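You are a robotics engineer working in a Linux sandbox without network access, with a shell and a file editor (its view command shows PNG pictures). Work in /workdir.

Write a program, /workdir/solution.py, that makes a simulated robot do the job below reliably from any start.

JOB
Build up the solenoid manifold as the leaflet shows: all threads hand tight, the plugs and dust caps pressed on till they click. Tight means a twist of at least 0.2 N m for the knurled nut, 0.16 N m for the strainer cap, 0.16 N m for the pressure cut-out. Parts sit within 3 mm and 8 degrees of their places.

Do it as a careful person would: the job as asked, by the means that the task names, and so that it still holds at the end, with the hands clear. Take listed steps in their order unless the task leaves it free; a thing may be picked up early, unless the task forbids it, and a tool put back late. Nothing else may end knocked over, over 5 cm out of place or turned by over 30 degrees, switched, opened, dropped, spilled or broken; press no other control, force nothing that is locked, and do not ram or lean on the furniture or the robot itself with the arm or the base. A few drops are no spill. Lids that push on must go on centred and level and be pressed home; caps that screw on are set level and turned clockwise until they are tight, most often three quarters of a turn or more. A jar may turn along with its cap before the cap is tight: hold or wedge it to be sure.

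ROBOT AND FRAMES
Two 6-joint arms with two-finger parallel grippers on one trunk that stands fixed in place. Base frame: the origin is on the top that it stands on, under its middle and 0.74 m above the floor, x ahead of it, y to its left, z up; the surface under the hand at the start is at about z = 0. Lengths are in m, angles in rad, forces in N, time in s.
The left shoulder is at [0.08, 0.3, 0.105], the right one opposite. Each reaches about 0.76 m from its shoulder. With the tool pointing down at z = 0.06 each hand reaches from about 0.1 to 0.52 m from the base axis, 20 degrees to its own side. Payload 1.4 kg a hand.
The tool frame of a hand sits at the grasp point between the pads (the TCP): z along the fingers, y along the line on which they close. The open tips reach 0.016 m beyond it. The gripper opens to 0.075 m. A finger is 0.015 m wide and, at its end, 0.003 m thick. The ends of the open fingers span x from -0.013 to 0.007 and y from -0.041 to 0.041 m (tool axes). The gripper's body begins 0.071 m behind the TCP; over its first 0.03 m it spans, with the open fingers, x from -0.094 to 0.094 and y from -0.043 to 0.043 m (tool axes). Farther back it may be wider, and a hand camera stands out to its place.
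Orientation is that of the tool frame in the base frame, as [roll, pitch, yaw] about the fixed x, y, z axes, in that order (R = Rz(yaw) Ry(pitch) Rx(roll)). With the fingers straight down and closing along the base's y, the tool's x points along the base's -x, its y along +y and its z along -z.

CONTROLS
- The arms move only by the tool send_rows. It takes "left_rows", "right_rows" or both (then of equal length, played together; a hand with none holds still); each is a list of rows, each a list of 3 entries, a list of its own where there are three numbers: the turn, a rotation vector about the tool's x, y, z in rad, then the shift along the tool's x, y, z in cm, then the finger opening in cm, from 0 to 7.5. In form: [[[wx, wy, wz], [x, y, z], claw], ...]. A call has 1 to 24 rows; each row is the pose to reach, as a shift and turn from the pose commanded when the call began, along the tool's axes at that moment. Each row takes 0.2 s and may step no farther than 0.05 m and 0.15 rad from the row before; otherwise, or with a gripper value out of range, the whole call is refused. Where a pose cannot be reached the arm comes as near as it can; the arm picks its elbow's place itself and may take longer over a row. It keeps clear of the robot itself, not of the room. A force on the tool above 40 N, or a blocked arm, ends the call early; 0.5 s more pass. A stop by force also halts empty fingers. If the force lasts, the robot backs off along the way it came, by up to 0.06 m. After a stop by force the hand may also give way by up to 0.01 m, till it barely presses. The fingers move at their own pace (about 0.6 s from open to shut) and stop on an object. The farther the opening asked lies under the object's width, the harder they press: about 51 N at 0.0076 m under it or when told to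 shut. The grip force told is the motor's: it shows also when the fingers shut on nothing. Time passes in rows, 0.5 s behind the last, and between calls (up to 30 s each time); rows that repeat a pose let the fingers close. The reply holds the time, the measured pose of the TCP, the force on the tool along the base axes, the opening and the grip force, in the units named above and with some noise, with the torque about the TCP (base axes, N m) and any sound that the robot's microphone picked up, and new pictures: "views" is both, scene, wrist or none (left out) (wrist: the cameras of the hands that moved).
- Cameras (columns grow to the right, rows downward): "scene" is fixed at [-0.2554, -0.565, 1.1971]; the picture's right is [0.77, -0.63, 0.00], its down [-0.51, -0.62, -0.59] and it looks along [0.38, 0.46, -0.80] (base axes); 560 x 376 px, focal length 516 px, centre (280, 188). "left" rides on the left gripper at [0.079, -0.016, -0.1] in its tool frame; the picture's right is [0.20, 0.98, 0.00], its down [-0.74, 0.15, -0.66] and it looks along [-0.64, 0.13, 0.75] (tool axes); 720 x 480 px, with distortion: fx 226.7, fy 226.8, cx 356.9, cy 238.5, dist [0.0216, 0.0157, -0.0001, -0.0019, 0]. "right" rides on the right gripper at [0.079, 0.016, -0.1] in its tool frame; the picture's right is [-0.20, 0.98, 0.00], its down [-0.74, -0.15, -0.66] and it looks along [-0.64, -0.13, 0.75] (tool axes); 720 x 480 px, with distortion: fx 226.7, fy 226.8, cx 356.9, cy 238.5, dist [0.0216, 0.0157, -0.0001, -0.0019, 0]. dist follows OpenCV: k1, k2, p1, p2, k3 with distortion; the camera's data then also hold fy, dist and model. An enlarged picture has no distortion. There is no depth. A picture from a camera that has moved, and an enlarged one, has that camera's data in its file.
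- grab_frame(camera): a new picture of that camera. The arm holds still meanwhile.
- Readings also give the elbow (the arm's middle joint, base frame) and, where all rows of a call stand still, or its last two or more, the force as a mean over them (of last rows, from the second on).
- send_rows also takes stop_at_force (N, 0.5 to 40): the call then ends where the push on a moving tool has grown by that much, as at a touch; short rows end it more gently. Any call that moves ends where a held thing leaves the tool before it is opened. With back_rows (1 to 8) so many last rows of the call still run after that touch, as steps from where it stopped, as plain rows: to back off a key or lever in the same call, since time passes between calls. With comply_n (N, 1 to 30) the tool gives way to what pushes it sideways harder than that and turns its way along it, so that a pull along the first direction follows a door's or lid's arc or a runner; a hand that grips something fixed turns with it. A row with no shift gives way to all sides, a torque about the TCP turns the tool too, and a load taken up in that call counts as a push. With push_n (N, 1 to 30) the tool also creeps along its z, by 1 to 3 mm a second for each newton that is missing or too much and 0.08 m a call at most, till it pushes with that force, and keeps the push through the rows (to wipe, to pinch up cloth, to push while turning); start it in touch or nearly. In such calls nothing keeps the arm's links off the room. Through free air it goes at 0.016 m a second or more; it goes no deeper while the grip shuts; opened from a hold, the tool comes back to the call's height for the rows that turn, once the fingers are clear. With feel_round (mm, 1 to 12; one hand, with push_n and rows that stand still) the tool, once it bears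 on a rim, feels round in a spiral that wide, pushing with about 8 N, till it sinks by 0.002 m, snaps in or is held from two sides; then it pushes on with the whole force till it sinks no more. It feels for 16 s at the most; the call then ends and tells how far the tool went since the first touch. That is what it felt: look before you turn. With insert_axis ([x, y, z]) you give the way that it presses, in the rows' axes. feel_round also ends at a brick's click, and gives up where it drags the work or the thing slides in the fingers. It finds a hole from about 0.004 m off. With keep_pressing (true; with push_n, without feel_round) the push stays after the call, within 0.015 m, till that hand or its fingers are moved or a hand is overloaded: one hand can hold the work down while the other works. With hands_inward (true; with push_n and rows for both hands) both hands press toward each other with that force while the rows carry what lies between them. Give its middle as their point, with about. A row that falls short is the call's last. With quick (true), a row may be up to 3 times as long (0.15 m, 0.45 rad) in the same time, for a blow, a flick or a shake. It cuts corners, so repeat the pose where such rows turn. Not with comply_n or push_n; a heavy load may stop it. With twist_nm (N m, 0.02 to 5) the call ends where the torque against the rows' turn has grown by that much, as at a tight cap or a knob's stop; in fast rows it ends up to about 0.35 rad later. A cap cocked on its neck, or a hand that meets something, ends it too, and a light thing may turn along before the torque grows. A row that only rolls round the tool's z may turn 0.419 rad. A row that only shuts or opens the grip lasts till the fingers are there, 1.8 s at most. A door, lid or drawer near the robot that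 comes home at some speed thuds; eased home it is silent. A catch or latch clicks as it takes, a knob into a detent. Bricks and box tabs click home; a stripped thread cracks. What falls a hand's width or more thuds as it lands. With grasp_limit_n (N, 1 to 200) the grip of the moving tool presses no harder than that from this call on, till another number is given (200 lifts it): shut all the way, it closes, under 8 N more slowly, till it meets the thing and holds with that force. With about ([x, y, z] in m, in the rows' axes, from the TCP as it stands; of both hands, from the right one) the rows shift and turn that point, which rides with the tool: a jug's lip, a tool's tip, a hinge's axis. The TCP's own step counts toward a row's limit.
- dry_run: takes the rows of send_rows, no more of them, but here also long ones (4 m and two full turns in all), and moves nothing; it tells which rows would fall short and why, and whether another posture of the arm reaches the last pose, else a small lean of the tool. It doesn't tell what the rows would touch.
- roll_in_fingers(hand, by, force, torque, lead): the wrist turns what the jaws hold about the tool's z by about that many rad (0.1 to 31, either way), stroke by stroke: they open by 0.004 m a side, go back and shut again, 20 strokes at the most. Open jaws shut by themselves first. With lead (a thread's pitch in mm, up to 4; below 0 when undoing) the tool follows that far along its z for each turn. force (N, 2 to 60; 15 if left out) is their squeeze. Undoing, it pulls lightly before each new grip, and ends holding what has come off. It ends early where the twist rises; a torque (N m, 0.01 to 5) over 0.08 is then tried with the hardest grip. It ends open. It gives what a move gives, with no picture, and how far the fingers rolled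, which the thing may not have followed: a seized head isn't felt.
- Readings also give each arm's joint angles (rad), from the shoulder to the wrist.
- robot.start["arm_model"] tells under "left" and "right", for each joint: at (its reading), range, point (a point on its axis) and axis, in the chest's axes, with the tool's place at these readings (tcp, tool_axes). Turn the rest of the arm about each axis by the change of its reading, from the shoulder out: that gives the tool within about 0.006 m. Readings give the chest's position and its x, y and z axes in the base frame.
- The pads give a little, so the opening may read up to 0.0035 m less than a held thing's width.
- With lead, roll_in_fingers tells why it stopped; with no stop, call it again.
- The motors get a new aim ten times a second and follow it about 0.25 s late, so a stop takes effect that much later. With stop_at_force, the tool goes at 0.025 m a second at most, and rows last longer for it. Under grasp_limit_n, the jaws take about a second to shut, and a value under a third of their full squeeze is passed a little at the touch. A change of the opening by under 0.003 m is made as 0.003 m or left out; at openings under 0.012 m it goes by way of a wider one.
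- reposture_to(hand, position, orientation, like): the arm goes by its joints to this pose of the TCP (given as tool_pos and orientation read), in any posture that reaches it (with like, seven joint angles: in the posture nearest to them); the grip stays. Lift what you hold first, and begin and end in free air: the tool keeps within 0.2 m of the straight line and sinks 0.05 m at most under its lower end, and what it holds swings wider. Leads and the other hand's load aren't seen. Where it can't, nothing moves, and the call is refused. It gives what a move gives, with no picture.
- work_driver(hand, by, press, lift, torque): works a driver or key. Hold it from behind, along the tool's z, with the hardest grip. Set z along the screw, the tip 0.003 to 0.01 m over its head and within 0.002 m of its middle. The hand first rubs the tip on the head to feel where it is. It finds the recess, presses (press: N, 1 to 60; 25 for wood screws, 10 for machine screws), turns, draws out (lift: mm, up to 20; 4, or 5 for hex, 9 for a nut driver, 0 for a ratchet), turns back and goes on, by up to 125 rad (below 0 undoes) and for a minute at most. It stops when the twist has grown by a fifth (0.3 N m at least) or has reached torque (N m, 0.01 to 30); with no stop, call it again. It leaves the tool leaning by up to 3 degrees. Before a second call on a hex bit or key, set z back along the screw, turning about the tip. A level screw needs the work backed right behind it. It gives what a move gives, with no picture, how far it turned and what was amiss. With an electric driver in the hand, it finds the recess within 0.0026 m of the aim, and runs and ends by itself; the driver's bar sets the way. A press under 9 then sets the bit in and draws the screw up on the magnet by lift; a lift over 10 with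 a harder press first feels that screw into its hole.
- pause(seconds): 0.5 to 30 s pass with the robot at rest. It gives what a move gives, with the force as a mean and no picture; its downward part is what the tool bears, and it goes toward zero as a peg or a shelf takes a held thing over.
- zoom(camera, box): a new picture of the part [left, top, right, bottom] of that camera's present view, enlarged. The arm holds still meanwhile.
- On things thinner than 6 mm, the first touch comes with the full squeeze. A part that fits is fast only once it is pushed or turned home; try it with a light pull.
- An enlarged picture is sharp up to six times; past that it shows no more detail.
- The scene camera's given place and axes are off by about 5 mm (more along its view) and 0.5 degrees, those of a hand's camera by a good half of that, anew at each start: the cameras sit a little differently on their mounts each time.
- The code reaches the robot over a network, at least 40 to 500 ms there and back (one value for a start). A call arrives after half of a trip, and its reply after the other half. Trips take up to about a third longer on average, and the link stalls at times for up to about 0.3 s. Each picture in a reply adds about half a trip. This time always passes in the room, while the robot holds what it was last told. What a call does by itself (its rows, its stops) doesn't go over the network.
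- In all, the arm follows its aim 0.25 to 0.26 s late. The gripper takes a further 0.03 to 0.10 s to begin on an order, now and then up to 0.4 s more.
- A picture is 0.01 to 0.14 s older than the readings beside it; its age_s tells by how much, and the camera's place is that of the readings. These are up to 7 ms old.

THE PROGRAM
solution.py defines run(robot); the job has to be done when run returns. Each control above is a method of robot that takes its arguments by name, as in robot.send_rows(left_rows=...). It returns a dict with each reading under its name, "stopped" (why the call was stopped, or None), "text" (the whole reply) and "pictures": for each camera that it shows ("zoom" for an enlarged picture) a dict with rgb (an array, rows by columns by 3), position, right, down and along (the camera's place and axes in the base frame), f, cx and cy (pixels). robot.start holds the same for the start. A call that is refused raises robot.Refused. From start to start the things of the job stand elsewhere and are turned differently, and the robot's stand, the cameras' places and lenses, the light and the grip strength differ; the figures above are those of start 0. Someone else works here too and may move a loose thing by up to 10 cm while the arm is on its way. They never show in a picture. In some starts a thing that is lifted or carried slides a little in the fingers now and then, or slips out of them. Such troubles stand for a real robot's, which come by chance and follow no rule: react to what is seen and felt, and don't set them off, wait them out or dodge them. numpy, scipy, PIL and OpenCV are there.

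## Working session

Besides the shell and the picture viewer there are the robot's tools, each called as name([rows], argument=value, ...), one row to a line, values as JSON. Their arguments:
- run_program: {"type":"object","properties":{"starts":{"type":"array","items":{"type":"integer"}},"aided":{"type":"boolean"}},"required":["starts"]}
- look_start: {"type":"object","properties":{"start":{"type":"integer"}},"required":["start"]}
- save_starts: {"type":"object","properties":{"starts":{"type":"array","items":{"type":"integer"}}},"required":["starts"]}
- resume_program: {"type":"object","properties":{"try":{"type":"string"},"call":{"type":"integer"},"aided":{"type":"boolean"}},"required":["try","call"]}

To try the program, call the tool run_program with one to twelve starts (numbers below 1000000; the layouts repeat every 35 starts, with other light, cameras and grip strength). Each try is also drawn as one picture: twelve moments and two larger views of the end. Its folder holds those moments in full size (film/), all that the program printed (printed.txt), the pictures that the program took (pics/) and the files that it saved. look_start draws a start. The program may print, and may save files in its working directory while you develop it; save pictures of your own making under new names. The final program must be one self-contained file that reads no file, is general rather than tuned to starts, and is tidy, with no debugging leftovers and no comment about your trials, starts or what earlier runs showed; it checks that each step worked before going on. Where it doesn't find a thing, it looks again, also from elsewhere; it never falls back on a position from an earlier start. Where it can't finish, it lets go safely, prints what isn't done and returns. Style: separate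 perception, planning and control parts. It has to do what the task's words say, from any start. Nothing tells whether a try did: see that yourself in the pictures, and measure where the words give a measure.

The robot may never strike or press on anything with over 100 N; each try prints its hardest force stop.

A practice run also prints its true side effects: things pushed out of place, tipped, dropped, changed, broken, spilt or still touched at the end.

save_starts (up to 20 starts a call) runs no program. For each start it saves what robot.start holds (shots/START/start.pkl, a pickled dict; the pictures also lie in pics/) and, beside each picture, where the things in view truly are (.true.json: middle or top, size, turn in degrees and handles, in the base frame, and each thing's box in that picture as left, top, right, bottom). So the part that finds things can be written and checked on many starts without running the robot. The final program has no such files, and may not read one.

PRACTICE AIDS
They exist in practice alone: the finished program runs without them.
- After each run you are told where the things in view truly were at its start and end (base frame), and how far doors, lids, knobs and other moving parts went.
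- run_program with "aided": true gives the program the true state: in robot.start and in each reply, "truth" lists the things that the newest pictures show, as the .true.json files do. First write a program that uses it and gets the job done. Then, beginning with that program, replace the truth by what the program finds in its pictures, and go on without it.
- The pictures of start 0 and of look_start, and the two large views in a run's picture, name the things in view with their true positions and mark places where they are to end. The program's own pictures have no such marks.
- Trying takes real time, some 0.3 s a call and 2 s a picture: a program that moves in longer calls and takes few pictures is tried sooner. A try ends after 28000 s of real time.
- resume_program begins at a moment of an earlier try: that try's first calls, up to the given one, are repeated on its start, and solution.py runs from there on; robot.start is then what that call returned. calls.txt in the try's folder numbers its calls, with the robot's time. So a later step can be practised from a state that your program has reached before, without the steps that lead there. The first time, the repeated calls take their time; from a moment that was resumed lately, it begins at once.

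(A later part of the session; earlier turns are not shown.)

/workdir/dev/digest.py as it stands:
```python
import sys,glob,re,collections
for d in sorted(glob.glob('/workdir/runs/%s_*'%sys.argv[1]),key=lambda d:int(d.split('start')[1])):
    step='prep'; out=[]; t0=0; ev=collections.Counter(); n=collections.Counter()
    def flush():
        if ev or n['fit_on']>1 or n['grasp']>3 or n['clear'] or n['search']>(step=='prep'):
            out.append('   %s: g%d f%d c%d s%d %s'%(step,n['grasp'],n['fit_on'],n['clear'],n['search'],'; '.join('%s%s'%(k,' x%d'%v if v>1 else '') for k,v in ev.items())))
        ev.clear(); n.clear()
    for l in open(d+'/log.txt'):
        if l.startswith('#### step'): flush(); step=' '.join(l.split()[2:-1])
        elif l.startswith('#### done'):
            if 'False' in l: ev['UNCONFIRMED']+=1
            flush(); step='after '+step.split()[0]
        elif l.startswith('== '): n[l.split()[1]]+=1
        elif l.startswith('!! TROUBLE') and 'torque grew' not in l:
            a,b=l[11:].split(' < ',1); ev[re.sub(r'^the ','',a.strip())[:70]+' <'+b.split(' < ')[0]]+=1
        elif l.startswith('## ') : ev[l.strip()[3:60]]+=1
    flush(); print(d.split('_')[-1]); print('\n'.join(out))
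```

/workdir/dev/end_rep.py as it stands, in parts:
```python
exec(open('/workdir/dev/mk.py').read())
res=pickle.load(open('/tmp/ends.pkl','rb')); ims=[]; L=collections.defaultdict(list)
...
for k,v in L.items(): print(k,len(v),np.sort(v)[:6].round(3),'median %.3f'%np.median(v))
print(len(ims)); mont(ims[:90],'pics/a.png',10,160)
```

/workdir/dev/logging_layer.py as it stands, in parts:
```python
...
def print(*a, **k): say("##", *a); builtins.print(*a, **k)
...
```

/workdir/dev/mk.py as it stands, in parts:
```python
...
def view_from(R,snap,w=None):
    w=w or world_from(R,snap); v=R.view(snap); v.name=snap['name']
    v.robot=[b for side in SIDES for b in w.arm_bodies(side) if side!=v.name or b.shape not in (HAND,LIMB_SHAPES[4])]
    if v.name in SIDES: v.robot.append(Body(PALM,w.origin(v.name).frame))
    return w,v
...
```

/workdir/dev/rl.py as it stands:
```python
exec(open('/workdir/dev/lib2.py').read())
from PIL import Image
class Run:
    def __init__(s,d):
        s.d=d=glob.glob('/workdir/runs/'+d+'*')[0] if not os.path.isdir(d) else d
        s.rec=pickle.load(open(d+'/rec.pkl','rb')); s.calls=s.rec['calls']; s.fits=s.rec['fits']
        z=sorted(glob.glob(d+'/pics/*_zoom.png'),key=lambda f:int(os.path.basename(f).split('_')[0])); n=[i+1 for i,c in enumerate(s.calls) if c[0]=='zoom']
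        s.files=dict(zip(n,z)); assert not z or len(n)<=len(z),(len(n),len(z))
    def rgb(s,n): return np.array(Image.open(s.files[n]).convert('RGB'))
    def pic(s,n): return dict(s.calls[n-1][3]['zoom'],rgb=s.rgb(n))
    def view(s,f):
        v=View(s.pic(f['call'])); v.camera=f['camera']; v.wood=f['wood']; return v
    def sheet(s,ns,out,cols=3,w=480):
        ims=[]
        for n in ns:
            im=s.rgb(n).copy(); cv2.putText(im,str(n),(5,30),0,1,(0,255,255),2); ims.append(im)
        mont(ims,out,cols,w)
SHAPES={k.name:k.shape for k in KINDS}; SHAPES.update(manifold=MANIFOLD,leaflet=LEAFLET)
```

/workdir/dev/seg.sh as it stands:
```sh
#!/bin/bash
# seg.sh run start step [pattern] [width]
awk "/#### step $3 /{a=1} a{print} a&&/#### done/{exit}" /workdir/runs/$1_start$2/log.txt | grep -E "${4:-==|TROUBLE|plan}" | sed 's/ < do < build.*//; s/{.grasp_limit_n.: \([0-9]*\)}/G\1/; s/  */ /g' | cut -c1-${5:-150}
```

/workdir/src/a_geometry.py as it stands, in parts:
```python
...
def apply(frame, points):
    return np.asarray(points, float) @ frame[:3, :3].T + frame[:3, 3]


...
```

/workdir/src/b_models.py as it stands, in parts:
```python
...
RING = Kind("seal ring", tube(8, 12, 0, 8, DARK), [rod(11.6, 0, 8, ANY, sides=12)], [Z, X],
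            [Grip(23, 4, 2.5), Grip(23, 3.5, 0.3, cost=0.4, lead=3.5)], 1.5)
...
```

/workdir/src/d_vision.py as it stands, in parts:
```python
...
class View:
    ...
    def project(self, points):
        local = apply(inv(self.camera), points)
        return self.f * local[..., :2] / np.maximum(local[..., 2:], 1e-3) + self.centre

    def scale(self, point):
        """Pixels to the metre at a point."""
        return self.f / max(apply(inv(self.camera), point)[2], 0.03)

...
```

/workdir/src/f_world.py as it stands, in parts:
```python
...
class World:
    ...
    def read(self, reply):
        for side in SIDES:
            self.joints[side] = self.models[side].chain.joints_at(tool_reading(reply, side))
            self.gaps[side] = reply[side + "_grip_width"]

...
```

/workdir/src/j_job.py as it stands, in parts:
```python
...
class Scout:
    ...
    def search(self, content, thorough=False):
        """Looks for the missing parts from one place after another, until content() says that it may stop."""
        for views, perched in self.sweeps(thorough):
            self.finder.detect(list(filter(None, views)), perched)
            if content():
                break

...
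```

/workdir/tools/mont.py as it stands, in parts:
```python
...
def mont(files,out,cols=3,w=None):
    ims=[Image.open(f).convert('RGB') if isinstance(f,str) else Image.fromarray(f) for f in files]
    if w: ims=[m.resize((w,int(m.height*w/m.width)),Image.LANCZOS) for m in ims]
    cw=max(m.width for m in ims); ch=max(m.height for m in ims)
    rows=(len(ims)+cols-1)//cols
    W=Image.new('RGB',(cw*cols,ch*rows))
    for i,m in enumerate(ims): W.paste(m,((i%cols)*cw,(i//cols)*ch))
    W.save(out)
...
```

```bash
cd /workdir; python3 dev/digest.py 033; grep -h SEATED runs/033_*/log.txt | grep -oE " t[0-9]+\.[0-9]+" | sort | uniq -c; grep -c "SEATED.*False" runs/033_*/log.txt | grep -v ":0"; grep -ho "heard: [a-z ,]*" runs/033_*/log.txt | sort | uniq -c
```

```text
start10
   5 pressure cut-out: g5 f2 c1 s0 arm fell short <send
   12 knurled nut: g2 f2 c0 s0 
   after 17: g0 f0 c0 s0 end 2216s cpu 271
start11
   8 seal ring: g2 f1 c0 s1 stopped in row 5 (left hand): the held thing left the tool; the comman <send
   11 red coil: g1 f1 c0 s0 no hand can get at the red coil and bring it to its place <next_hold
   after 17: g0 f0 c0 s0 end 2319s cpu 261
start14
   2 red dust cap: g2 f2 c0 s0 a pose is out of reach <joints_for
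   4 strainer cap: g2 f2 c0 s0 
   5 pressure cut-out: g4 f2 c0 s0 
   7 seal ring: g3 f2 c1 s1 stopped in row 6 (left hand): the held thing left the tool; the comman <send; seal ring catches on its seat <lower
   15 coil plug: g3 f1 c0 s0 stopped in row 3 (left hand): the force on the tool passed its limit a <send
   after 17: g0 f0 c0 s0 end 2649s cpu 278
start15
   5 pressure cut-out: g4 f2 c0 s0 
   7 seal ring: g3 f1 c0 s1 stopped in row 9 (left hand): the held thing left the tool; the comman <send
   8 seal ring: g2 f1 c0 s1 stopped in row 5 (left hand): the held thing left the tool; the comman <send
   13 knurled nut: g2 f1 c0 s1 stopped in row 6 (left hand): the held thing left the tool; the comman <send
   after 17: g0 f0 c0 s0 end 2679s cpu 290
start16
   4 strainer cap: g2 f2 c0 s0 
   6 seal ring: g2 f1 c0 s1 seal ring has moved <grasp
   14 knurled nut: g2 f2 c0 s0 
   17 coil plug: g3 f1 c0 s0 stopped in row 3 (left hand): the force on the tool passed its limit a <send
   after 17: g0 f0 c0 s0 end 2171s cpu 237
start17
   4 strainer cap: g2 f2 c0 s0 
   6 seal ring: g2 f4 c1 s0 a pose is out of reach <joints_for; seal ring catches on its seat <lower x2
   after 17: g0 f0 c0 s0 end 2390s cpu 225
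start18
   1 mesh strainer: g3 f1 c0 s2 mesh strainer has moved <grasp x2
   12 knurled nut: g2 f2 c0 s0 
   after 17: g0 f0 c0 s0 end 2362s cpu 279
start19
   7 seal ring: g3 f3 c1 s1 seal ring did not stay on its seat <looks_seated; seal ring catches on its seat <lower
   14 knurled nut: g3 f1 c0 s0 arm fell short <send x2
   after 17: g0 f0 c0 s0 end 2908s cpu 312
start39
   3 blue dust cap: g1 f1 c0 s1 blue dust cap is not where it was <inspect
   5 pressure cut-out: g3 f2 c0 s0 
   13 knurled nut: g2 f2 c0 s0 
   14 knurled nut: g3 f2 c0 s0 
   15 coil plug: g2 f1 c0 s0 stopped in row 3 (left hand): the force on the tool passed its limit a <send
   after 17: g0 f0 c0 s0 end 2474s cpu 219
start43
   5 pressure cut-out: g4 f2 c0 s0 
   8 seal ring: g2 f1 c0 s1 stopped in row 15 (left hand): the held thing left the tool; the comma <send
   after 17: g0 f0 c0 s0 end 2490s cpu 271
start47
   3 blue dust cap: g2 f1 c1 s0 
   after 17: g0 f0 c0 s0 end 2564s cpu 266
start48
   1 mesh strainer: g3 f1 c1 s0 
   4 strainer cap: g2 f2 c0 s0 
   5 pressure cut-out: g4 f2 c1 s0 
   11 red coil: g4 f1 c1 s2 red coil is not where it was <inspect; stopped in row 10 (left hand): the held thing left the tool; the comma <send
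   12 knurled nut: g4 f1 c0 s1 stopped in row 4 (left hand): the held thing left the tool; the comman <send
   after 17: g0 f0 c0 s0 end 2547s cpu 324
runs/033_start10/log.txt:1
runs/033_start16/log.txt:1
runs/033_start18/log.txt:1
runs/033_start39/log.txt:2
     53 heard: snap
      7 heard: snap 
      1 heard: thud
```

```bash
cd /workdir && grep -h SEATED runs/033_*/log.txt | grep -oE " t[0-9.]+ " | sort | uniq -c | tr '\n' ' '; echo; grep -B6 "SEATED.*False" runs/033_*/log.txt | grep -E "fit|SEATED" | sed 's/runs.033_start//; s/.log.txt//' | cut -c1-130; dev/seg.sh 033 17 6 "==|TROUBLE|plan|AT|fit .* seal" 130
```

```text
    299  t0       27  t1        3  t180        7  t2        2  t3  
10-    fit right manifold q0.64 n491 s2.3 | 0.5 0.1 -0.4 -0.1 0.1 0.4
10-    fit right knurled nut q0.77 n293 s2.0 | -0.4 0.2 5.3 -0.4 -0.7 0.0
10:  SEATED knurled nut False [-72.   -0.1 100.7] [ 0.4 -0.3  0. ] sd 0.8 TRUTH valve coil [0.327, -0.024, 0.076] y-81.0 t0 [0.056
16-    fit left manifold q0.74 n631 s0.2 | 0.1 0.5 0.2 0.2 -0.0 0.0
16-    fit left knurled nut q0.78 n293 s2.2 | 0.2 0.6 5.3 -0.9 0.1 -0.0
16:  SEATED knurled nut False [ 71.9   0.1 100.5] [ 0.  -0.5 -0. ] sd 0.9 TRUTH seal ring [0.374, 0.093, 0.052] y57.0 t0 [0.048, 0
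18-    fit right manifold q0.67 n558 s0.5 | 0.1 0.6 0.2 0.1 0.1 0.1
18-    fit right knurled nut q0.66 n314 s2.2 | -0.1 0.5 5.8 -0.6 -0.3 0.0
18:  SEATED knurled nut False [-72.1  -0.1 101. ] [ 0.1 -0.4  0. ] sd 1.0 TRUTH valve coil [0.338, -0.17, 0.076] y-85.0 t0 [0.056,
39-    fit left manifold q0.66 n651 s1.5 | -0.0 0.9 0.8 0.3 0.0 -0.2
39-    fit left knurled nut q0.66 n313 s1.8 | 0.0 0.1 5.3 -0.5 0.2 0.0
39:  SEATED knurled nut False [  0.1  -0.  100.9] [-0.1 -0.3  0. ] sd 1.0 TRUTH valve coil [0.332, 0.246, 0.076] y-98.0 t0 [0.056,
39-    fit left manifold q0.59 n651 s0.8 | 0.6 1.3 0.4 0.3 -0.1 0.0
39-    fit left knurled nut q0.57 n319 s2.3 | 0.0 0.4 5.9 -0.6 -0.3 -0.0
39:  SEATED knurled nut False [ 71.9  -0.1 101.3] [ 0.2 -0.3 -0. ] sd 1.1 TRUTH seal ring [0.339, 0.173, 0.052] y-143.0 t0 [0.048,
 plan seal ring cpu 1.1 r(0.202 -0.014) t-7 o9 c1.7 | r(0.322 -0.036) t-7 o4 c1.1
== inspect seal ring [202.9 -12.3 4. ] 640s
 fit right seal ring q0.65 n214 s0.2 | 0.1 0.1 0.6 -0.1 0.2 -0.0
 plan seal ring cpu 0.4 r(0.201 -0.014) t-7 o9 c1.0 | r(0.323 -0.036) t-7 o4 c1.1
== grasp seal ring [202.3 -12.7 4. ] 646s
 fit right seal ring q0.68 n229 s0.4 | 0.1 0.5 -0.7 0.0 0.1 -0.1
 fit right seal ring q0.54 n220 s0.1 | 0.0 -0.1 0.2 -0.0 -0.1 0.2
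 plan seal ring cpu 0.1 r(0.322 -0.036) t-7 o4 c1.0
== carry seal ring [202.1 -12.4 44.4] 667s
 fit right seal ring q0.41 n136 s5.0 | 2.4 0.3 -2.5 0.1 -0.2 -0.2
 fit right seal ring q0.76 n151 s4.8 | 5.8 0.5 -5.9 0.5 -4.5 0.3
 plan seal ring cpu 0.1 r(0.320 -0.039) t-3 o4 c0.9
== carry seal ring [326.2 -34.2 115.2] 673s
 fit right seal ring q0.70 n152 s2.3 | 0.7 0.1 -0.6 -0.3 0.1 -0.1
== fit_on seal ring [326.9 -38.7 120.6] 675s
 AT hover [ 0. 0.7 111.5] tilt [-0. -0.] turn 0.00
 fit right seal ring q0.73 n152 s3.0 | 1.1 0.5 -1.1 -0.1 0.1 0.1
 AT hover [ -0.4 0.5 109.2] tilt [ 0.2 -0.1] turn 0.00
 AT lower [-0.7 0.4 98.4] tilt [-0. -0.2] turn -0.00
 fit right seal ring q0.36 n133 s1.0 | -0.4 -0.3 0.6 0.3 -0.4 0.2
 fit right seal ring q0.63 n158 s2.3 | -0.3 -0.4 1.4 5.7 -7.1 0.1
!! TROUBLE a pose is out of reach < joints_for < follow < glide < lower < fit_on
 plan seal ring cpu 0.1 r(0.326 -0.037) t5 o4 c2.5
== carry seal ring [322.5 -35.4 118.4] 692s
 fit right seal ring q0.63 n161 s1.4 | -0.1 0.2 0.1 0.0 0.5 0.2
== fit_on seal ring [323.5 -36. 117. ] 698s
 AT hover [ -0.7 0.3 111.1] tilt [ 0.1 -0.1] turn -0.00
 fit right seal ring q0.55 n167 s1.8 | 0.2 0.1 -0.1 0.2 0.5 0.3
 AT hover [ -0.3 0.6 107.7] tilt [-0.2 -0.1] turn 0.00
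 AT lower [-0.2 -1. 95.7] tilt [-0.1 0.1] turn -0.00
 fit right seal ring q0.45 n167 s4.5 | 1.1 -0.4 1.9 0.5 0.3 -0.1
 fit right seal ring q0.61 n166 s1.5 | 1.8 -0.6 3.3 1.4 3.1 0.0
 AT caught [ 0.6 0.6 89.1] tilt [ 0.3 -0.7] turn -0.00
 AT stir [ 0.4 0.7 87.4] tilt [ 0. -0.4] turn -0.00
 AT caught [ 1. 1.4 85.1] tilt [ 0.4 -1.7] turn -0.00
 AT stir [ 0.8 1. 85.6] tilt [ 0.1 -1.3] turn -0.00
 AT caught [ 0.9 1.4 84.4] tilt [ 0.4 -1.7] turn -0.00
 AT stir [ 1. 1.4 84.9] tilt [-0.1 -0.8] turn -0.00
 AT caught [ 1.2 2. 81.6] tilt [-0.3 -1.1] turn -0.00
 AT stir [ 0.9 1.3 81.6] tilt [ 0.3 -0.9] turn 0.00
!! TROUBLE the seal ring catches on its seat < lower < fit_on
== clear seal ring [324.9 -37.2 115.2] 744s
 plan seal ring cpu 1.2 r(0.228 -0.080) t9 o9 c0.5
== carry seal ring [324.9 -37.2 115.2] 745s
 fit right seal ring q0.04 n161 s0.0 | -0.0 -0.1 0.2 -0.1 0.0 -0.0
 fit right seal ring q0.80 n166 s4.9 | -0.3 1.7 6.5 9.7 0.2 -0.2
 plan seal ring cpu 3.4 r(0.227 -0.080) t19 o9 c0.4
== carry seal ring [228.8 -80.9 55.4] 752s
 fit right seal ring q0.80 n169 s5.3 | -0.4 -0.0 1.0 0.7 0.7 -0.1
== set_down seal ring [228.3 -81. 60. ] 757s
 plan seal ring cpu 1.2 r(0.228 -0.081) t0 o9 c1.1 | r(0.324 -0.036) t0 o4 c1.3
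== inspect seal ring [228. -81. 4.] 765s
 fit right seal ring q0.80 n200 s0.1 | -0.1 -0.1 -0.6 -0.1 0.1 -0.0
 plan seal ring cpu 0.8 r(0.228 -0.080) t0 o9 c0.7 | r(0.324 -0.036) t0 o4 c1.4
== grasp seal ring [228. -79.8 4. ] 768s
 fit right seal ring q0.72 n222 s2.1 | -0.2 0.5 -0.5 -0.0 0.2 0.1
 fit right seal ring q0.80 n216 s0.9 | -0.3 -0.0 -0.5 -0.1 0.1 0.1
 plan seal ring cpu 0.1 r(0.324 -0.036) t0 o4 c1.2
== carry seal ring [227.1 -80. 43.5] 784s
 fit right seal ring q0.56 n150 s6.3 | -2.3 0.9 -2.6 0.3 1.7 0.1
== fit_on seal ring [321.5 -34.3 118. ] 788s
 AT hover [ -0.5 0.7 111.7] tilt [0.2 0.2] turn 0.00
 fit right seal ring q0.54 n152 s5.2 | -1.4 0.8 -2.0 -0.0 -0.2 0.2
 fit right seal ring q0.54 n155 s1.8 | -1.9 1.1 -2.6 0.1 -0.1 0.2
 AT hover [ -0.1 0.1 107.8] tilt [-0.1 -0.2] turn -0.00
 AT lower [ 0.2 0.1 97.9] tilt [-0.1 -0.1] turn -0.00
 fit right seal ring q0.69 n156 s10.6 | 1.8 -0.9 2.2 0.5 1.0 0.0
 AT caught [-0.4 -0.1 83.8] tilt [ 0.8 -0.5] turn 0.00
 AT stir [-0.5 -0.3 84.2] tilt [0.3 0. ] turn 0.00
 AT caught [-0.2 0.6 82.3] tilt [ 0.6 -0.5] turn 0.00
 AT stir [-0.5 0.3 82.5] tilt [ 0.3 -0.3] turn 0.00
 AT caught [-0.2 0.7 81. ] tilt [ 0.3 -0.3] turn 0.00
 AT stir [ 0. 0.5 80.9] tilt [ 0.2 -0.4] turn 0.00
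!! TROUBLE the seal ring catches on its seat < lower < fit_on
 plan seal ring cpu 0.2 r(0.324 -0.036) t0 o4 c2.6
== carry seal ring [325.6 -35.6 117.3] 825s
 fit right seal ring q0.09 n166 s0.0 | 0.0 0.0 -0.0 -0.0 0.0 -0.1
 fit right seal ring q0.77 n161 s4.4 | 0.7 0.4 6.6 1.1 -9.5 0.0
 plan seal ring cpu 1.0 
 plan seal ring cpu 0.1 r(0.324 -0.036) t11 o4 c2.8
== carry seal ring [326. -36.1 122.4] 835s
 fit right seal ring q0.77 n165 s3.1 | 0.4 0.1 0.5 0.4 0.4 0.2
== fit_on seal ring [324.7 -36.7 117.1] 841s
 AT hover [ 0.2 0.1 110.2] tilt [-0.3 0.6] turn 0.00
 fit right seal ring q0.78 n156 s1.2 | 0.2 0.1 0.4 0.4 0.1 0.2
 AT hover [ -0.1 -0.4 107.8] tilt [-0. 0.1] turn -0.00
 AT lower [-1.6 0. 97. ] tilt [ 0.2 -0.4] turn -0.00
 fit right seal ring q0.68 n153 s1.6 | 0.0 0.1 0.3 0.4 -0.2 0.2
 AT caught [-0.3 0.2 63.9] tilt [ 0.6 -1.1] turn -0.00
 AT stir [ 0.2 0.2 63.1] tilt [ 0.4 -0.9] turn -0.00
 AT lower [-0.3 0.2 62.7] tilt [ 0.4 -0.9] turn -0.00
== looks_seated seal ring [324.3 -35.9 52.1] 865s
 fit right seal ring q0.77 n162 s0.7 | 0.2 -0.1 -0.0 0.6 0.7 0.1
 SEATED seal ring True [-71.9 0.1 47.8] [-0.4 0.4 0. ] sd 1.5 TRUTH seal ring [0.325, -0.037, 0.052] y150.0 t0 [0.048, 0.056]
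```

```bash
cd /workdir && dev/seg.sh 033 19 7 "==|TROUBLE|plan|AT|fit .* seal|SEATED|presence" 120 | head -75
```

```text
 plan seal ring cpu 1.0 l(0.535 0.596) t14 o9 c3.8 | l(0.341 0.255) t14 o4 c3.2
== inspect seal ring [534.5 603.3 4. ] 761s
 fit left seal ring q0.68 n215 s2.6 | 0.0 -0.0 4.2 -0.3 0.0 0.0
 plan seal ring cpu 1.2 l(0.537 0.603) t-29 o9 c1.9 | l(0.330 0.546) t-29 o9 c1.1 | l(0.333 0.549) t0 o9 c0.6 | l(0.345 
== grasp seal ring [540.9 605.2 4.1] 767s
 fit left seal ring q0.62 n212 s8.0 | -5.0 0.4 -1.7 -0.1 0.5 -0.1
 fit left seal ring q0.08 n202 s0.8 | -0.1 -0.1 -0.6 -0.2 0.1 0.1
 presence seal ring 0.56
 plan seal ring cpu 0.1 l(0.341 0.250) t-30 o4 c4.8
== carry seal ring [539.5 603.9 42. ] 793s
 fit left seal ring q0.67 n117 s3.7 | 0.1 0.1 -1.9 0.1 -1.2 -0.2
== fit_on seal ring [342.7 252.2 116.6] 797s
 AT hover [ 0.4 -0.4 110.4] tilt [0. 0.1] turn -0.00
 fit left seal ring q0.65 n120 s0.6 | 0.5 0.0 -0.3 0.0 -0.6 0.2
 AT hover [ 0.1 0.1 108.6] tilt [-0. 0.1] turn 0.00
 AT lower [ 0.4 -0.1 97.2] tilt [-0. -0.] turn 0.00
 fit left seal ring q0.14 n129 s0.2 | 0.1 0.0 -0.1 0.0 -0.4 -0.1
 fit left seal ring q0.32 n92 s4.5 | 7.7 -1.6 2.0 0.2 0.5 -0.1
 AT caught [ 0.3 9.2 95.9] tilt [-0. -2.8] turn 0.00
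 AT stir [-0.7 8.3 96.8] tilt [ 0. -2.] turn 0.00
 AT caught [ 0.1 8.4 95.2] tilt [-0. -2.5] turn 0.00
 AT stir [-0.2 6. 96.3] tilt [-0.1 -1.6] turn -0.00
 AT caught [-0.3 6.1 94.4] tilt [-0. -2.] turn -0.00
 AT stir [-1.5 -1.9 92.2] tilt [ 0.1 -0.1] turn -0.00
 AT lower [-0.5 -2.6 58.5] tilt [-0. 0.7] turn -0.00
== looks_seated seal ring [345. 248.8 52.1] 846s
 fit left seal ring q0.09 n168 s2.2 | 0.2 -0.3 5.4 0.1 0.0 -0.0
 fit left seal ring q0.13 n157 s8.3 | -0.7 -1.7 14.5 0.3 0.0 -0.0
 fit left seal ring q0.28 n144 s10.8 | -0.7 1.9 6.2 -0.1 -0.3 -0.2
 fit left seal ring q0.28 n137 s8.3 | -0.8 1.8 7.4 -0.0 -0.2 -0.3
 presence seal ring -0.73
!! TROUBLE the seal ring did not stay on its seat < looks_seated
== search {} ['seal ring']
 fit left seal ring q0.65 n184 s5.2 | -0.0 -0.0 5.1 -0.1 -0.7 0.0
== searched; missing []
 plan seal ring cpu 6.9 l(0.303 0.264) t-30 o3 c5.3 | l(0.209 0.196) t-29 o9 c1.4 | l(0.207 0.192) t0 o9 c0.6 | l(0.345 
== inspect seal ring [307.2 262.9 4.1] 894s
 fit left seal ring q0.42 n192 s0.5 | 0.7 -0.2 1.2 -0.2 -0.3 0.1
 plan seal ring cpu 6.3 l(0.301 0.266) t-30 o3 c4.5 | l(0.208 0.113) t-29 o9 c1.2 | l(0.207 0.108) t0 o9 c0.6 | l(0.345 
== grasp seal ring [305.8 264.6 4. ] 909s
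 fit left seal ring q0.33 n201 s0.1 | 0.1 -0.1 -0.3 0.1 -0.1 0.1
 presence seal ring 0.67
 fit left seal ring q0.27 n184 s0.1 | 0.1 0.2 0.1 -0.1 -0.1 -0.0
 presence seal ring 0.71
 plan seal ring cpu 0.1 l(0.341 0.250) t-30 o4 c4.6
== carry seal ring [304.7 266.8 44.9] 933s
 fit left seal ring q0.24 n97 s0.3 | 0.3 -0.1 0.4 -0.2 -0.9 -0.0
 fit left seal ring q0.38 n79 s2.1 | 0.3 -0.1 5.7 -0.6 -3.1 -0.1
 plan seal ring cpu 0.1 l(0.341 0.250) t-27 o4 c3.9
== carry seal ring [348.3 249.5 128.3] 940s
 fit left seal ring q0.26 n79 s0.1 | -0.2 0.0 0.1 -0.0 -0.2 -0.1
 fit left seal ring q0.40 n133 s5.2 | 4.6 -0.9 -5.9 -2.6 -12.3 -0.0
 plan seal ring cpu 0.1 l(0.341 0.250) t-15 o4 c1.6
== carry seal ring [348.2 248.4 111.7] 945s
 fit left seal ring q0.31 n140 s0.3 | 0.5 -0.1 -0.4 -0.1 -0.3 -0.1
 fit left seal ring q0.65 n147 s4.7 | 0.7 0.1 1.7 -2.6 -13.1 -0.2
 plan seal ring cpu 0.1 l(0.345 0.249) t-1 o4 c0.7
== carry seal ring [344.6 249.5 121.2] 950s
 fit left seal ring q0.64 n148 s2.7 | -0.2 0.3 0.1 0.2 0.9 -0.2
== fit_on seal ring [345.5 249.3 119.5] 952s
 AT hover [ -0.4 0.3 111.2] tilt [0.2 0.2] turn 0.00
 fit left seal ring q0.59 n151 s1.2 | 0.1 0.2 -0.1 0.1 0.5 -0.1
 AT hover [ 0.4 -0. 108.7] tilt [ 0. -0.2] turn 0.00
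 AT lower [ 0.7 -1.3 101.1] tilt [-0. -0.3] turn 0.00
 fit left seal ring q0.54 n136 s0.9 | 0.3 0.0 -0.2 -0.3 -0.7 -0.2
 fit left seal ring q0.62 n150 s0.8 | 0.4 0.1 0.4 -0.9 -3.9 -0.2
 AT caught [ 0.2 -1.2 95.9] tilt [ 0.3 -1.5] turn 0.00
 AT stir [-0.9 -0.6 96.5] tilt [ 0.2 -0.8] turn 0.00
 AT caught [-0.2 -0.4 95.8] tilt [ 0.2 -1.2] turn 0.01
 AT stir [ 0.2 0.4 92.3] tilt [ 0.1 -0.8] turn 0.00
 AT caught [-0.9 1.4 82.5] tilt [ 0.3 -1.4] turn -0.00
 AT stir [-0.9 0.9 83. ] tilt [ 0.3 -1.1] turn -0.00
 AT caught [-0.8 1.4 82.3] tilt [ 0.2 -1.4] turn -0.00
 AT stir [-0.1 0.8 82.6] tilt [ 0.1 -1.1] turn -0.00
 AT caught [ 0.1 1.4 82.1] tilt [ 0.1 -1.3] turn -0.00
```

```bash
cd /workdir && grep SEATED runs/033_*/log.txt | grep -oE "^runs/033_start[0-9]+|[a-z ]+ \[[^]]*\] y[-0-9.]+ t180" | grep -B1 t180 | head; cat > dev/fit_stats.py <<'P'
import sys,glob,re,collections
rows=[]
for run in sys.argv[1:]:
  for d in sorted(glob.glob('/workdir/runs/%s_*'%run)):
    cur=None; tilt=0
    for l in open(d+'/log.txt'):
        if l.startswith('  plan'):
            m=re.search(r'\) t(-?\d+)',l); tilt=int(m[1]) if m else tilt
        if l.startswith('== '):
            cur=None
            if l.startswith('== fit_on'): cur=dict(kind=l[10:].split(' [')[0].split()[-1],tilt=tilt,c=[],t='',d=d[14:]); rows.append(cur)
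        elif cur and 'AT caught' in l: cur['c'].append(float(l.split('[')[1].split(']')[0].split()[2]))
        elif cur and 'TROUBLE' in l and 'torque' not in l: cur['t']=l[11:40]
T=collections.defaultdict(list)
for r in rows: T[r['kind'],round(abs(r['tilt'])/7.5)*7.5].append(r)
for k in sorted(T): print(k,len(T[k]),'caught',[round(r['c'][0]) for r in T[k] if r['c']],'trouble',sum(bool(r['t']) for r in T[k]))
P
python3 dev/fit_stats.py 033; dev/seg.sh 033 17 6 "send|AT" 120 | sed -n '/caught . 0.6 0.6/,+8p' | head -12; dev/seg.sh 033 19 7 "zoom|AT" 60 | head -14;  dev/seg.sh 033 14 15 "send|AT|==" 150 | sed -n '/fit_on/,$p' | tail -16
```

```text
runs/033_start19
 seal ring [0.348, 0.248, 0.052] y124.0 t180
--
runs/033_start19
 seal ring [0.348, 0.248, 0.052] y124.0 t180
--
runs/033_start19
 seal ring [0.348, 0.248, 0.052] y124.0 t180
('cap', 0.0) 20 caught [86] trouble 0
('cap', 7.5) 12 caught [86] trouble 0
('cap', 15.0) 4 caught [] trouble 0
('cap', 22.5) 3 caught [] trouble 1
('cap', 30.0) 2 caught [] trouble 0
('coil', 0.0) 12 caught [] trouble 0
('coil', 7.5) 15 caught [58] trouble 0
('coil', 15.0) 4 caught [] trouble 0
('coil', 22.5) 5 caught [] trouble 0
('cut-out', 0.0) 12 caught [] trouble 0
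('cut-out', 7.5) 6 caught [] trouble 0
('nut', 0.0) 19 caught [] trouble 0
('nut', 7.5) 16 caught [107] trouble 0
('nut', 15.0) 5 caught [] trouble 0
('nut', 22.5) 1 caught [] trouble 0
('plug', 0.0) 30 caught [77, 78, 77, 78, 77, 78, 77] trouble 3
('plug', 7.5) 5 caught [77, 77] trouble 0
('plug', 15.0) 1 caught [] trouble 0
('ring', 0.0) 27 caught [79, 89, 89, 84, 64, 96, 90] trouble 4
('ring', 7.5) 8 caught [89, 64, 83] trouble 1
('ring', 15.0) 1 caught [] trouble 0
('ring', 22.5) 2 caught [] trouble 0
('ring', 30.0) 4 caught [87, 96] trouble 0
('strainer', 0.0) 5 caught [86] trouble 0
('strainer', 7.5) 7 caught [] trouble 0
 AT caught [ 0.6 0.6 89.1] tilt [ 0.3 -0.7] turn -0.00
[388 720s] send r 9 gap 23.5 g 5.4 F [-0.9, -1.8, -1.4] T [0.0, -0.08, 0.05] 
 AT stir [ 0.4 0.7 87.4] tilt [ 0. -0.4] turn -0.00
[389 721s] send r 3 gap 23.5 g 5.2 F [-0.6, -1.5, 0.6] T [-0.07, 0.0, -0.02] 
[390 724s] send r 8 gap 23.5 g 4.4 F [-0.3, 0.8, 5.3] T [-0.05, 0.0, 0.0] 
 AT caught [ 1. 1.4 85.1] tilt [ 0.4 -1.7] turn -0.00
[391 727s] send r 11 gap 23.5 g 4.1 F [-0.1, -0.1, 0.2] T [0.0, -0.08, -0.01] 
 AT stir [ 0.8 1. 85.6] tilt [ 0.1 -1.3] turn -0.00
[392 729s] send r 7 gap 23.5 g 4.0 F [0.0, 1.0, 5.2] T [-0.12, -0.06, -0.01] 
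[359] zoom left
[361] zoom left
[363] zoom left
[374] zoom left
[375] zoom left
 AT hover [ 0.4 -0.4 110.4] tilt [0. 0.1] turn -0.00
[378] zoom left
 AT hover [ 0.1 0.1 108.6] tilt [-0. 0.1] turn 0.00
 AT lower [ 0.4 -0.1 97.2] tilt [-0. -0.] turn 0.00
[384] zoom left
 AT caught [ 0.3 9.2 95.9] tilt [-0. -2.8] turn 0.00
 AT stir [-0.7 8.3 96.8] tilt [ 0. -2.] turn 0.00
 AT caught [ 0.1 8.4 95.2] tilt [-0. -2.5] turn 0.00
 AT stir [-0.2 6. 96.3] tilt [-0.1 -1.6] turn -0.00
[1030 2322s] send l 3 gap 24.3 g 27.0 F [-0.9, -0.6, -0.6] T [0.07, 0.01, 0.04] 
 AT hover [-0.2 0.3 80.2] tilt [-0.1 -0.2] turn 0.00
[1031 2324s] send l 6 gap 24.3 g 26.7 F [0.4, -0.4, 1.9] T [0.03, 0.0, 0.01] 
 AT lower [ 0.4 0.1 75.5] tilt [-0.1 -0.1] turn 0.00
[1033 2326s] send l 3 gap 24.3 g 27.4 F [0.5, -1.1, 3.2] T [0.02, -0.01, 0.0] 
 AT lower [ 0.3 -0.7 76.5] tilt [-0.3 0.2] turn 0.00
[1034 2328s] send l 1 G100 gap 24.0 g 56.9 F [0.9, -2.2, 3.6] T [0.08, 0.01, -0.01] 
[1035 2330s] send l 5 gap 24.0 g 56.4 F [0.0, -0.2, 10.2] T [0.05, 0.11, 0.0] 
[1036 2332s] send l 5 gap 24.0 g 56.1 F [1.0, -0.2, 18.2] T [0.05, 0.25, -0.03] 
[1037 2333s] send l 5 gap 24.0 g 56.4 F [0.7, -0.2, 2.0] T [0.16, 0.15, -0.04] stopped in row 3 (left hand): the force on the tool passed its limit at
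!! TROUBLE stopped in row 3 (left hand): the force on the tool passed its limit at 40 N (the readings are from < send < lean < push < press < fit_on
 AT press True [ 0.1 -1.4 69.4] tilt [-0.3 0.8] turn 0.00
[1038 2335s] send l 1 gap 33.0 g 0.1 F [0.9, -1.8, 1.9] T [-0.01, 0.07, 0.01] stops so far: 1, the hardest at 40 N
[1039 2336s] send l 4 gap 33.0 g 0.1 F [-1.8, 1.8, -2.0] T [-0.02, 0.0, -0.02] stops so far: 1, the hardest at 40 N
== looks_seated coil plug [272.1 36.6 87. ] 2336s
 SEATED coil plug True [-72.3 -39.2 69.3] [ 0.2 -0.1 -0.9] sd 1.1 TRUTH coil plug [0.274, 0.037, 0.086] y-91.0 t2 [0.068, 0.105]
```

```bash
cd /workdir && cat > /tmp/rg.py <<'P'
exec(open('/workdir/dev/mk.py').read())
ims=[]
def crop(v,m,s=0.02):
    q=v.project(m); h=s*v.scale(m); return cv2.warpAffine((255*(v.rgb/255.)**0.55).astype(np.uint8),np.array([[125/h,0,125-q[0]*125/h],[0,125/h,125-q[1]*125/h]]),(250,250),flags=cv2.INTER_CUBIC)
R=Run('/workdir/runs/033_start19')
for f in R.fits:
    if f['shape']=='seal ring' and 340<f['call']<520 and f['name']!='scene' and (not ims or f['call']!=last):
        last=f['call']; w,v=view_from(R,f); im=crop(v,apply(f['frame'],RING.hull.middle)); cv2.putText(im,str(last),(4,20),0,0.7,(0,255,255),2); ims.append(im)
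mont(ims[:24],'pics/a.png',6,250)
P
python3 /tmp/rg.py
```

```text
(no output)
```

View /workdir/pics/a.png

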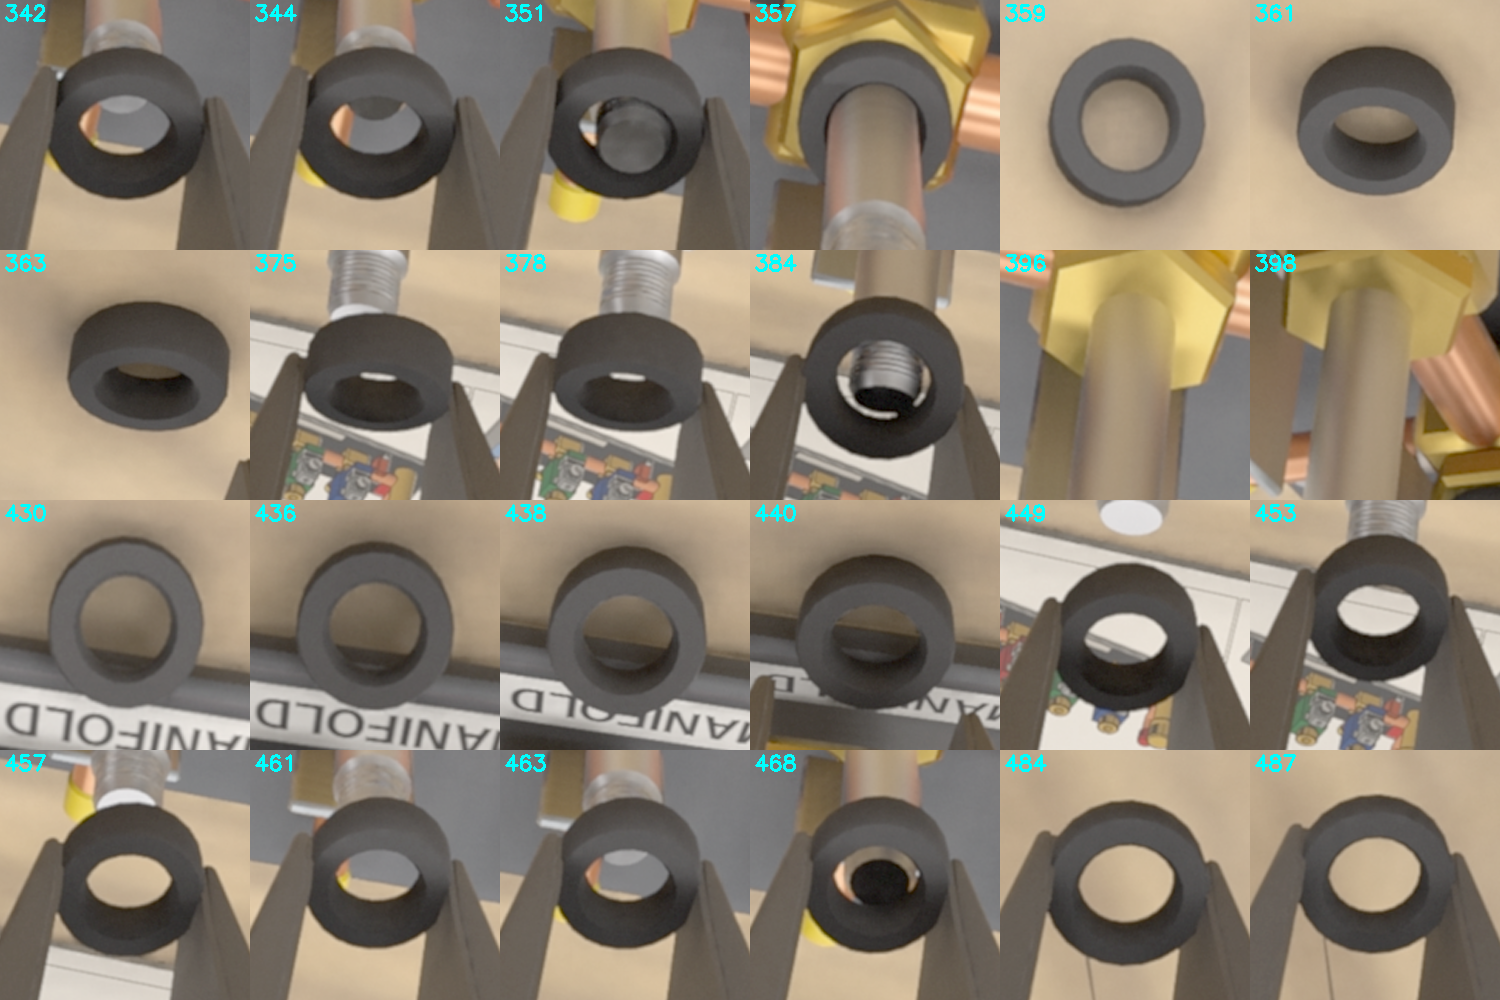

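```bash
cd /workdir && dev/seg.sh 033 14 2 "==|TROUBLE|plan|AT" 140 | head -24; dev/seg.sh 033 19 14 "==|TROUBLE|plan|out of reach" 330 | head -16; dev/seg.sh 033 10 5 "==|TROUBLE|plan|out of reach" 330 | grep -B3 -A2 "out of reach"; dev/seg.sh 033 11 11 "==|TROUBLE|plan" 150
```

```text
 plan red dust cap cpu 1.7 r(0.303 -0.551) t-7 o9 c1.1 | r(0.227 0.002) t-7 o9 c0.4 | l(0.228 0.003) t0 o9 c0.3 | l(0.381 0.111) t0 o4 c0.7
== inspect red dust cap [ 304. -551.7 8. ] 211s
 plan red dust cap cpu 0.1 r(0.299 -0.548) t-22 o9 c1.0 | r(0.378 0.108) t-22 o4 c3.8
== grasp red dust cap [ 301.9 -551.4 8. ] 221s
 plan red dust cap cpu 0.0 r(0.378 0.108) t-22 o4 c3.5
== carry red dust cap [ 299.1 -551.1 47.8] 237s
== fit_on red dust cap [379.9 112.6 88. ] 243s
 AT hover [-0.4 -0.3 69.5] tilt [-0. 0.2] turn -0.00
 AT hover [-0. 0.2 70.8] tilt [ 0.1 -0. ] turn 0.00
 AT lower [-0.4 -0. 57.4] tilt [-0. 0.1] turn 0.00
 AT lower [-0.2 0.6 57.1] tilt [-0. -0.1] turn 0.00
 AT press False [-0.1 0.4 57.3] tilt [-0. -0.1] turn -0.00
!! TROUBLE a pose is out of reach < joints_for < follow < glide < settle < poke < fit_on
 plan red dust cap cpu 0.3 l(0.381 0.111) t0 o4 c0.8
== grasp red dust cap [380.7 111. 64. ] 276s
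== fit_on red dust cap [380.8 111.1 63.9] 297s
 AT lower [-0.5 -0. 55.6] tilt [ 0.5 -0.2] turn -0.00
 AT press False [-0.6 0.1 55.5] tilt [ 0.2 -0.3] turn 0.00
== looks_seated red dust cap [380.8 110.8 64. ] 328s
 SEATED red dust cap True [-148.1 61.8 56.1] [0.2 0. 0. ] sd 0.9 TRUTH dust cap [0.382, 0.112, 0.064] y36.0 t0 [0.056, 0.072]
 plan knurled nut cpu 0.6 l(0.077 -0.027) t0 o5 c2.1 | l(0.330 0.179) t0 o4 c1.0 s2.7
== inspect knurled nut [ 77.3 -27.2 8. ] 1956s
 plan knurled nut cpu 0.3 l(0.076 -0.027) t0 o3 c1.8 | l(0.330 0.179) t0 o4 c1.0 s2.7
== grasp knurled nut [ 76. -27.1 8. ] 1962s
[898 1969s] send l 4 gap 31.8 g 0.1 F [-0.3, -0.1, 1.7] T [0.04, 0.06, 0.0] left hand out of reach, approached as far as the arm can: row 2 (row 2: the arm would meet the robot's body; short by 0.005 m and 0.017 rad)
!! TROUBLE the arm fell short < send < follow < glide < correct < settle < grasp < bring
 plan knurled nut cpu 0.4 l(0.076 -0.028) t0 o3 c1.5 | l(0.330 0.179) t0 o4 c1.0 s2.7
== inspect knurled nut [ 75.9 -27.5 8. ] 1969s
 plan knurled nut cpu 0.3 l(0.077 -0.026) t0 o5 c1.6 | l(0.330 0.179) t0 o4 c1.0 s2.7
== grasp knurled nut [ 77.1 -26.5 8. ] 1972s
[903 1978s] send l 6 gap 36.6 g 0.0 F [0.0, -0.7, 1.1] T [0.03, 0.04, -0.04] left hand out of reach, approached as far as the arm can: row 4 (row 4: the arm would meet the robot's body; short by 0.005 m and 0.0 rad)
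!! TROUBLE the arm fell short < send < follow < glide < settle < grasp < bring
 plan knurled nut cpu 0.5 l(0.078 -0.026) t7 o9 c0.8 | l(0.330 0.180) t7 o4 c2.3 s1.0
== inspect knurled nut [ 76.8 -26. 7.9] 1978s
 plan knurled nut cpu 0.3 l(0.079 -0.025) t7 o9 c0.8 | l(0.330 0.180) t7 o4 c2.3 s1.0
== grasp knurled nut [ 77.5 -25.5 8. ] 1980s
== inspect pressure cut-out [ 230.9 -121.4 13.4] 433s
 plan pressure cut-out cpu 3.1 r(0.219 -0.133) t-45 o9 c4.9 | r(0.223 -0.097) t45 o9 c1.2 | r(0.227 -0.103) t-7 o9 c0.2 | r(0.376 -0.241) t-7 o4 c1.2 s2.7
== grasp pressure cut-out [ 229.5 -120.9 13.5] 439s
[274 450s] send r 6 gap 44.0 g 0.1 F [-0.5, -0.7, 3.3] T [-0.06, 0.05, 0.01] right hand out of reach, approached as far as the arm can: row 1 (row 1: the arm would meet the robot's body; short by 0.004 m and 0.0 rad)
!! TROUBLE the arm fell short < send < follow < glide < settle < grasp < bring
 plan pressure cut-out cpu 3.2 r(0.219 -0.134) t-45 o9 c4.6 | r(0.223 -0.097) t45 o9 c1.2 | r(0.227 -0.103) t-7 o9 c0.2 | r(0.376 -0.241) t-7 o4 c1.2 s2.7
 plan red coil cpu 2.6 
== make_room red coil [324.2 463. 39.6] 976s
== inspect red coil [324.2 463. 39.6] 976s
 plan red coil cpu 0.1 l(0.329 0.468) t-7 o9 c1.4 | l(0.362 0.146) t-7 o4 c1.0
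!! TROUBLE no hand can get at the red coil and bring it to its place < next_hold < bring
 plan red coil cpu 0.1 l(0.329 0.468) t-7 o9 c1.4 | l(0.362 0.146) t-7 o4 c1.0
== inspect red coil [324.9 483.1 20.1] 984s
 plan red coil cpu 0.1 l(0.331 0.468) t-7 o5 c0.9 | l(0.362 0.146) t-7 o4 c1.0
== grasp red coil [326.9 482.6 20. ] 987s
 plan red coil cpu 0.0 l(0.361 0.146) t-7 o4 c1.0
== carry red coil [326.7 481.5 59.1] 1007s
== fit_on red coil [346.1 149.1 132.6] 1012s
== looks_seated red coil [346.7 148.3 76. ] 1036s
```

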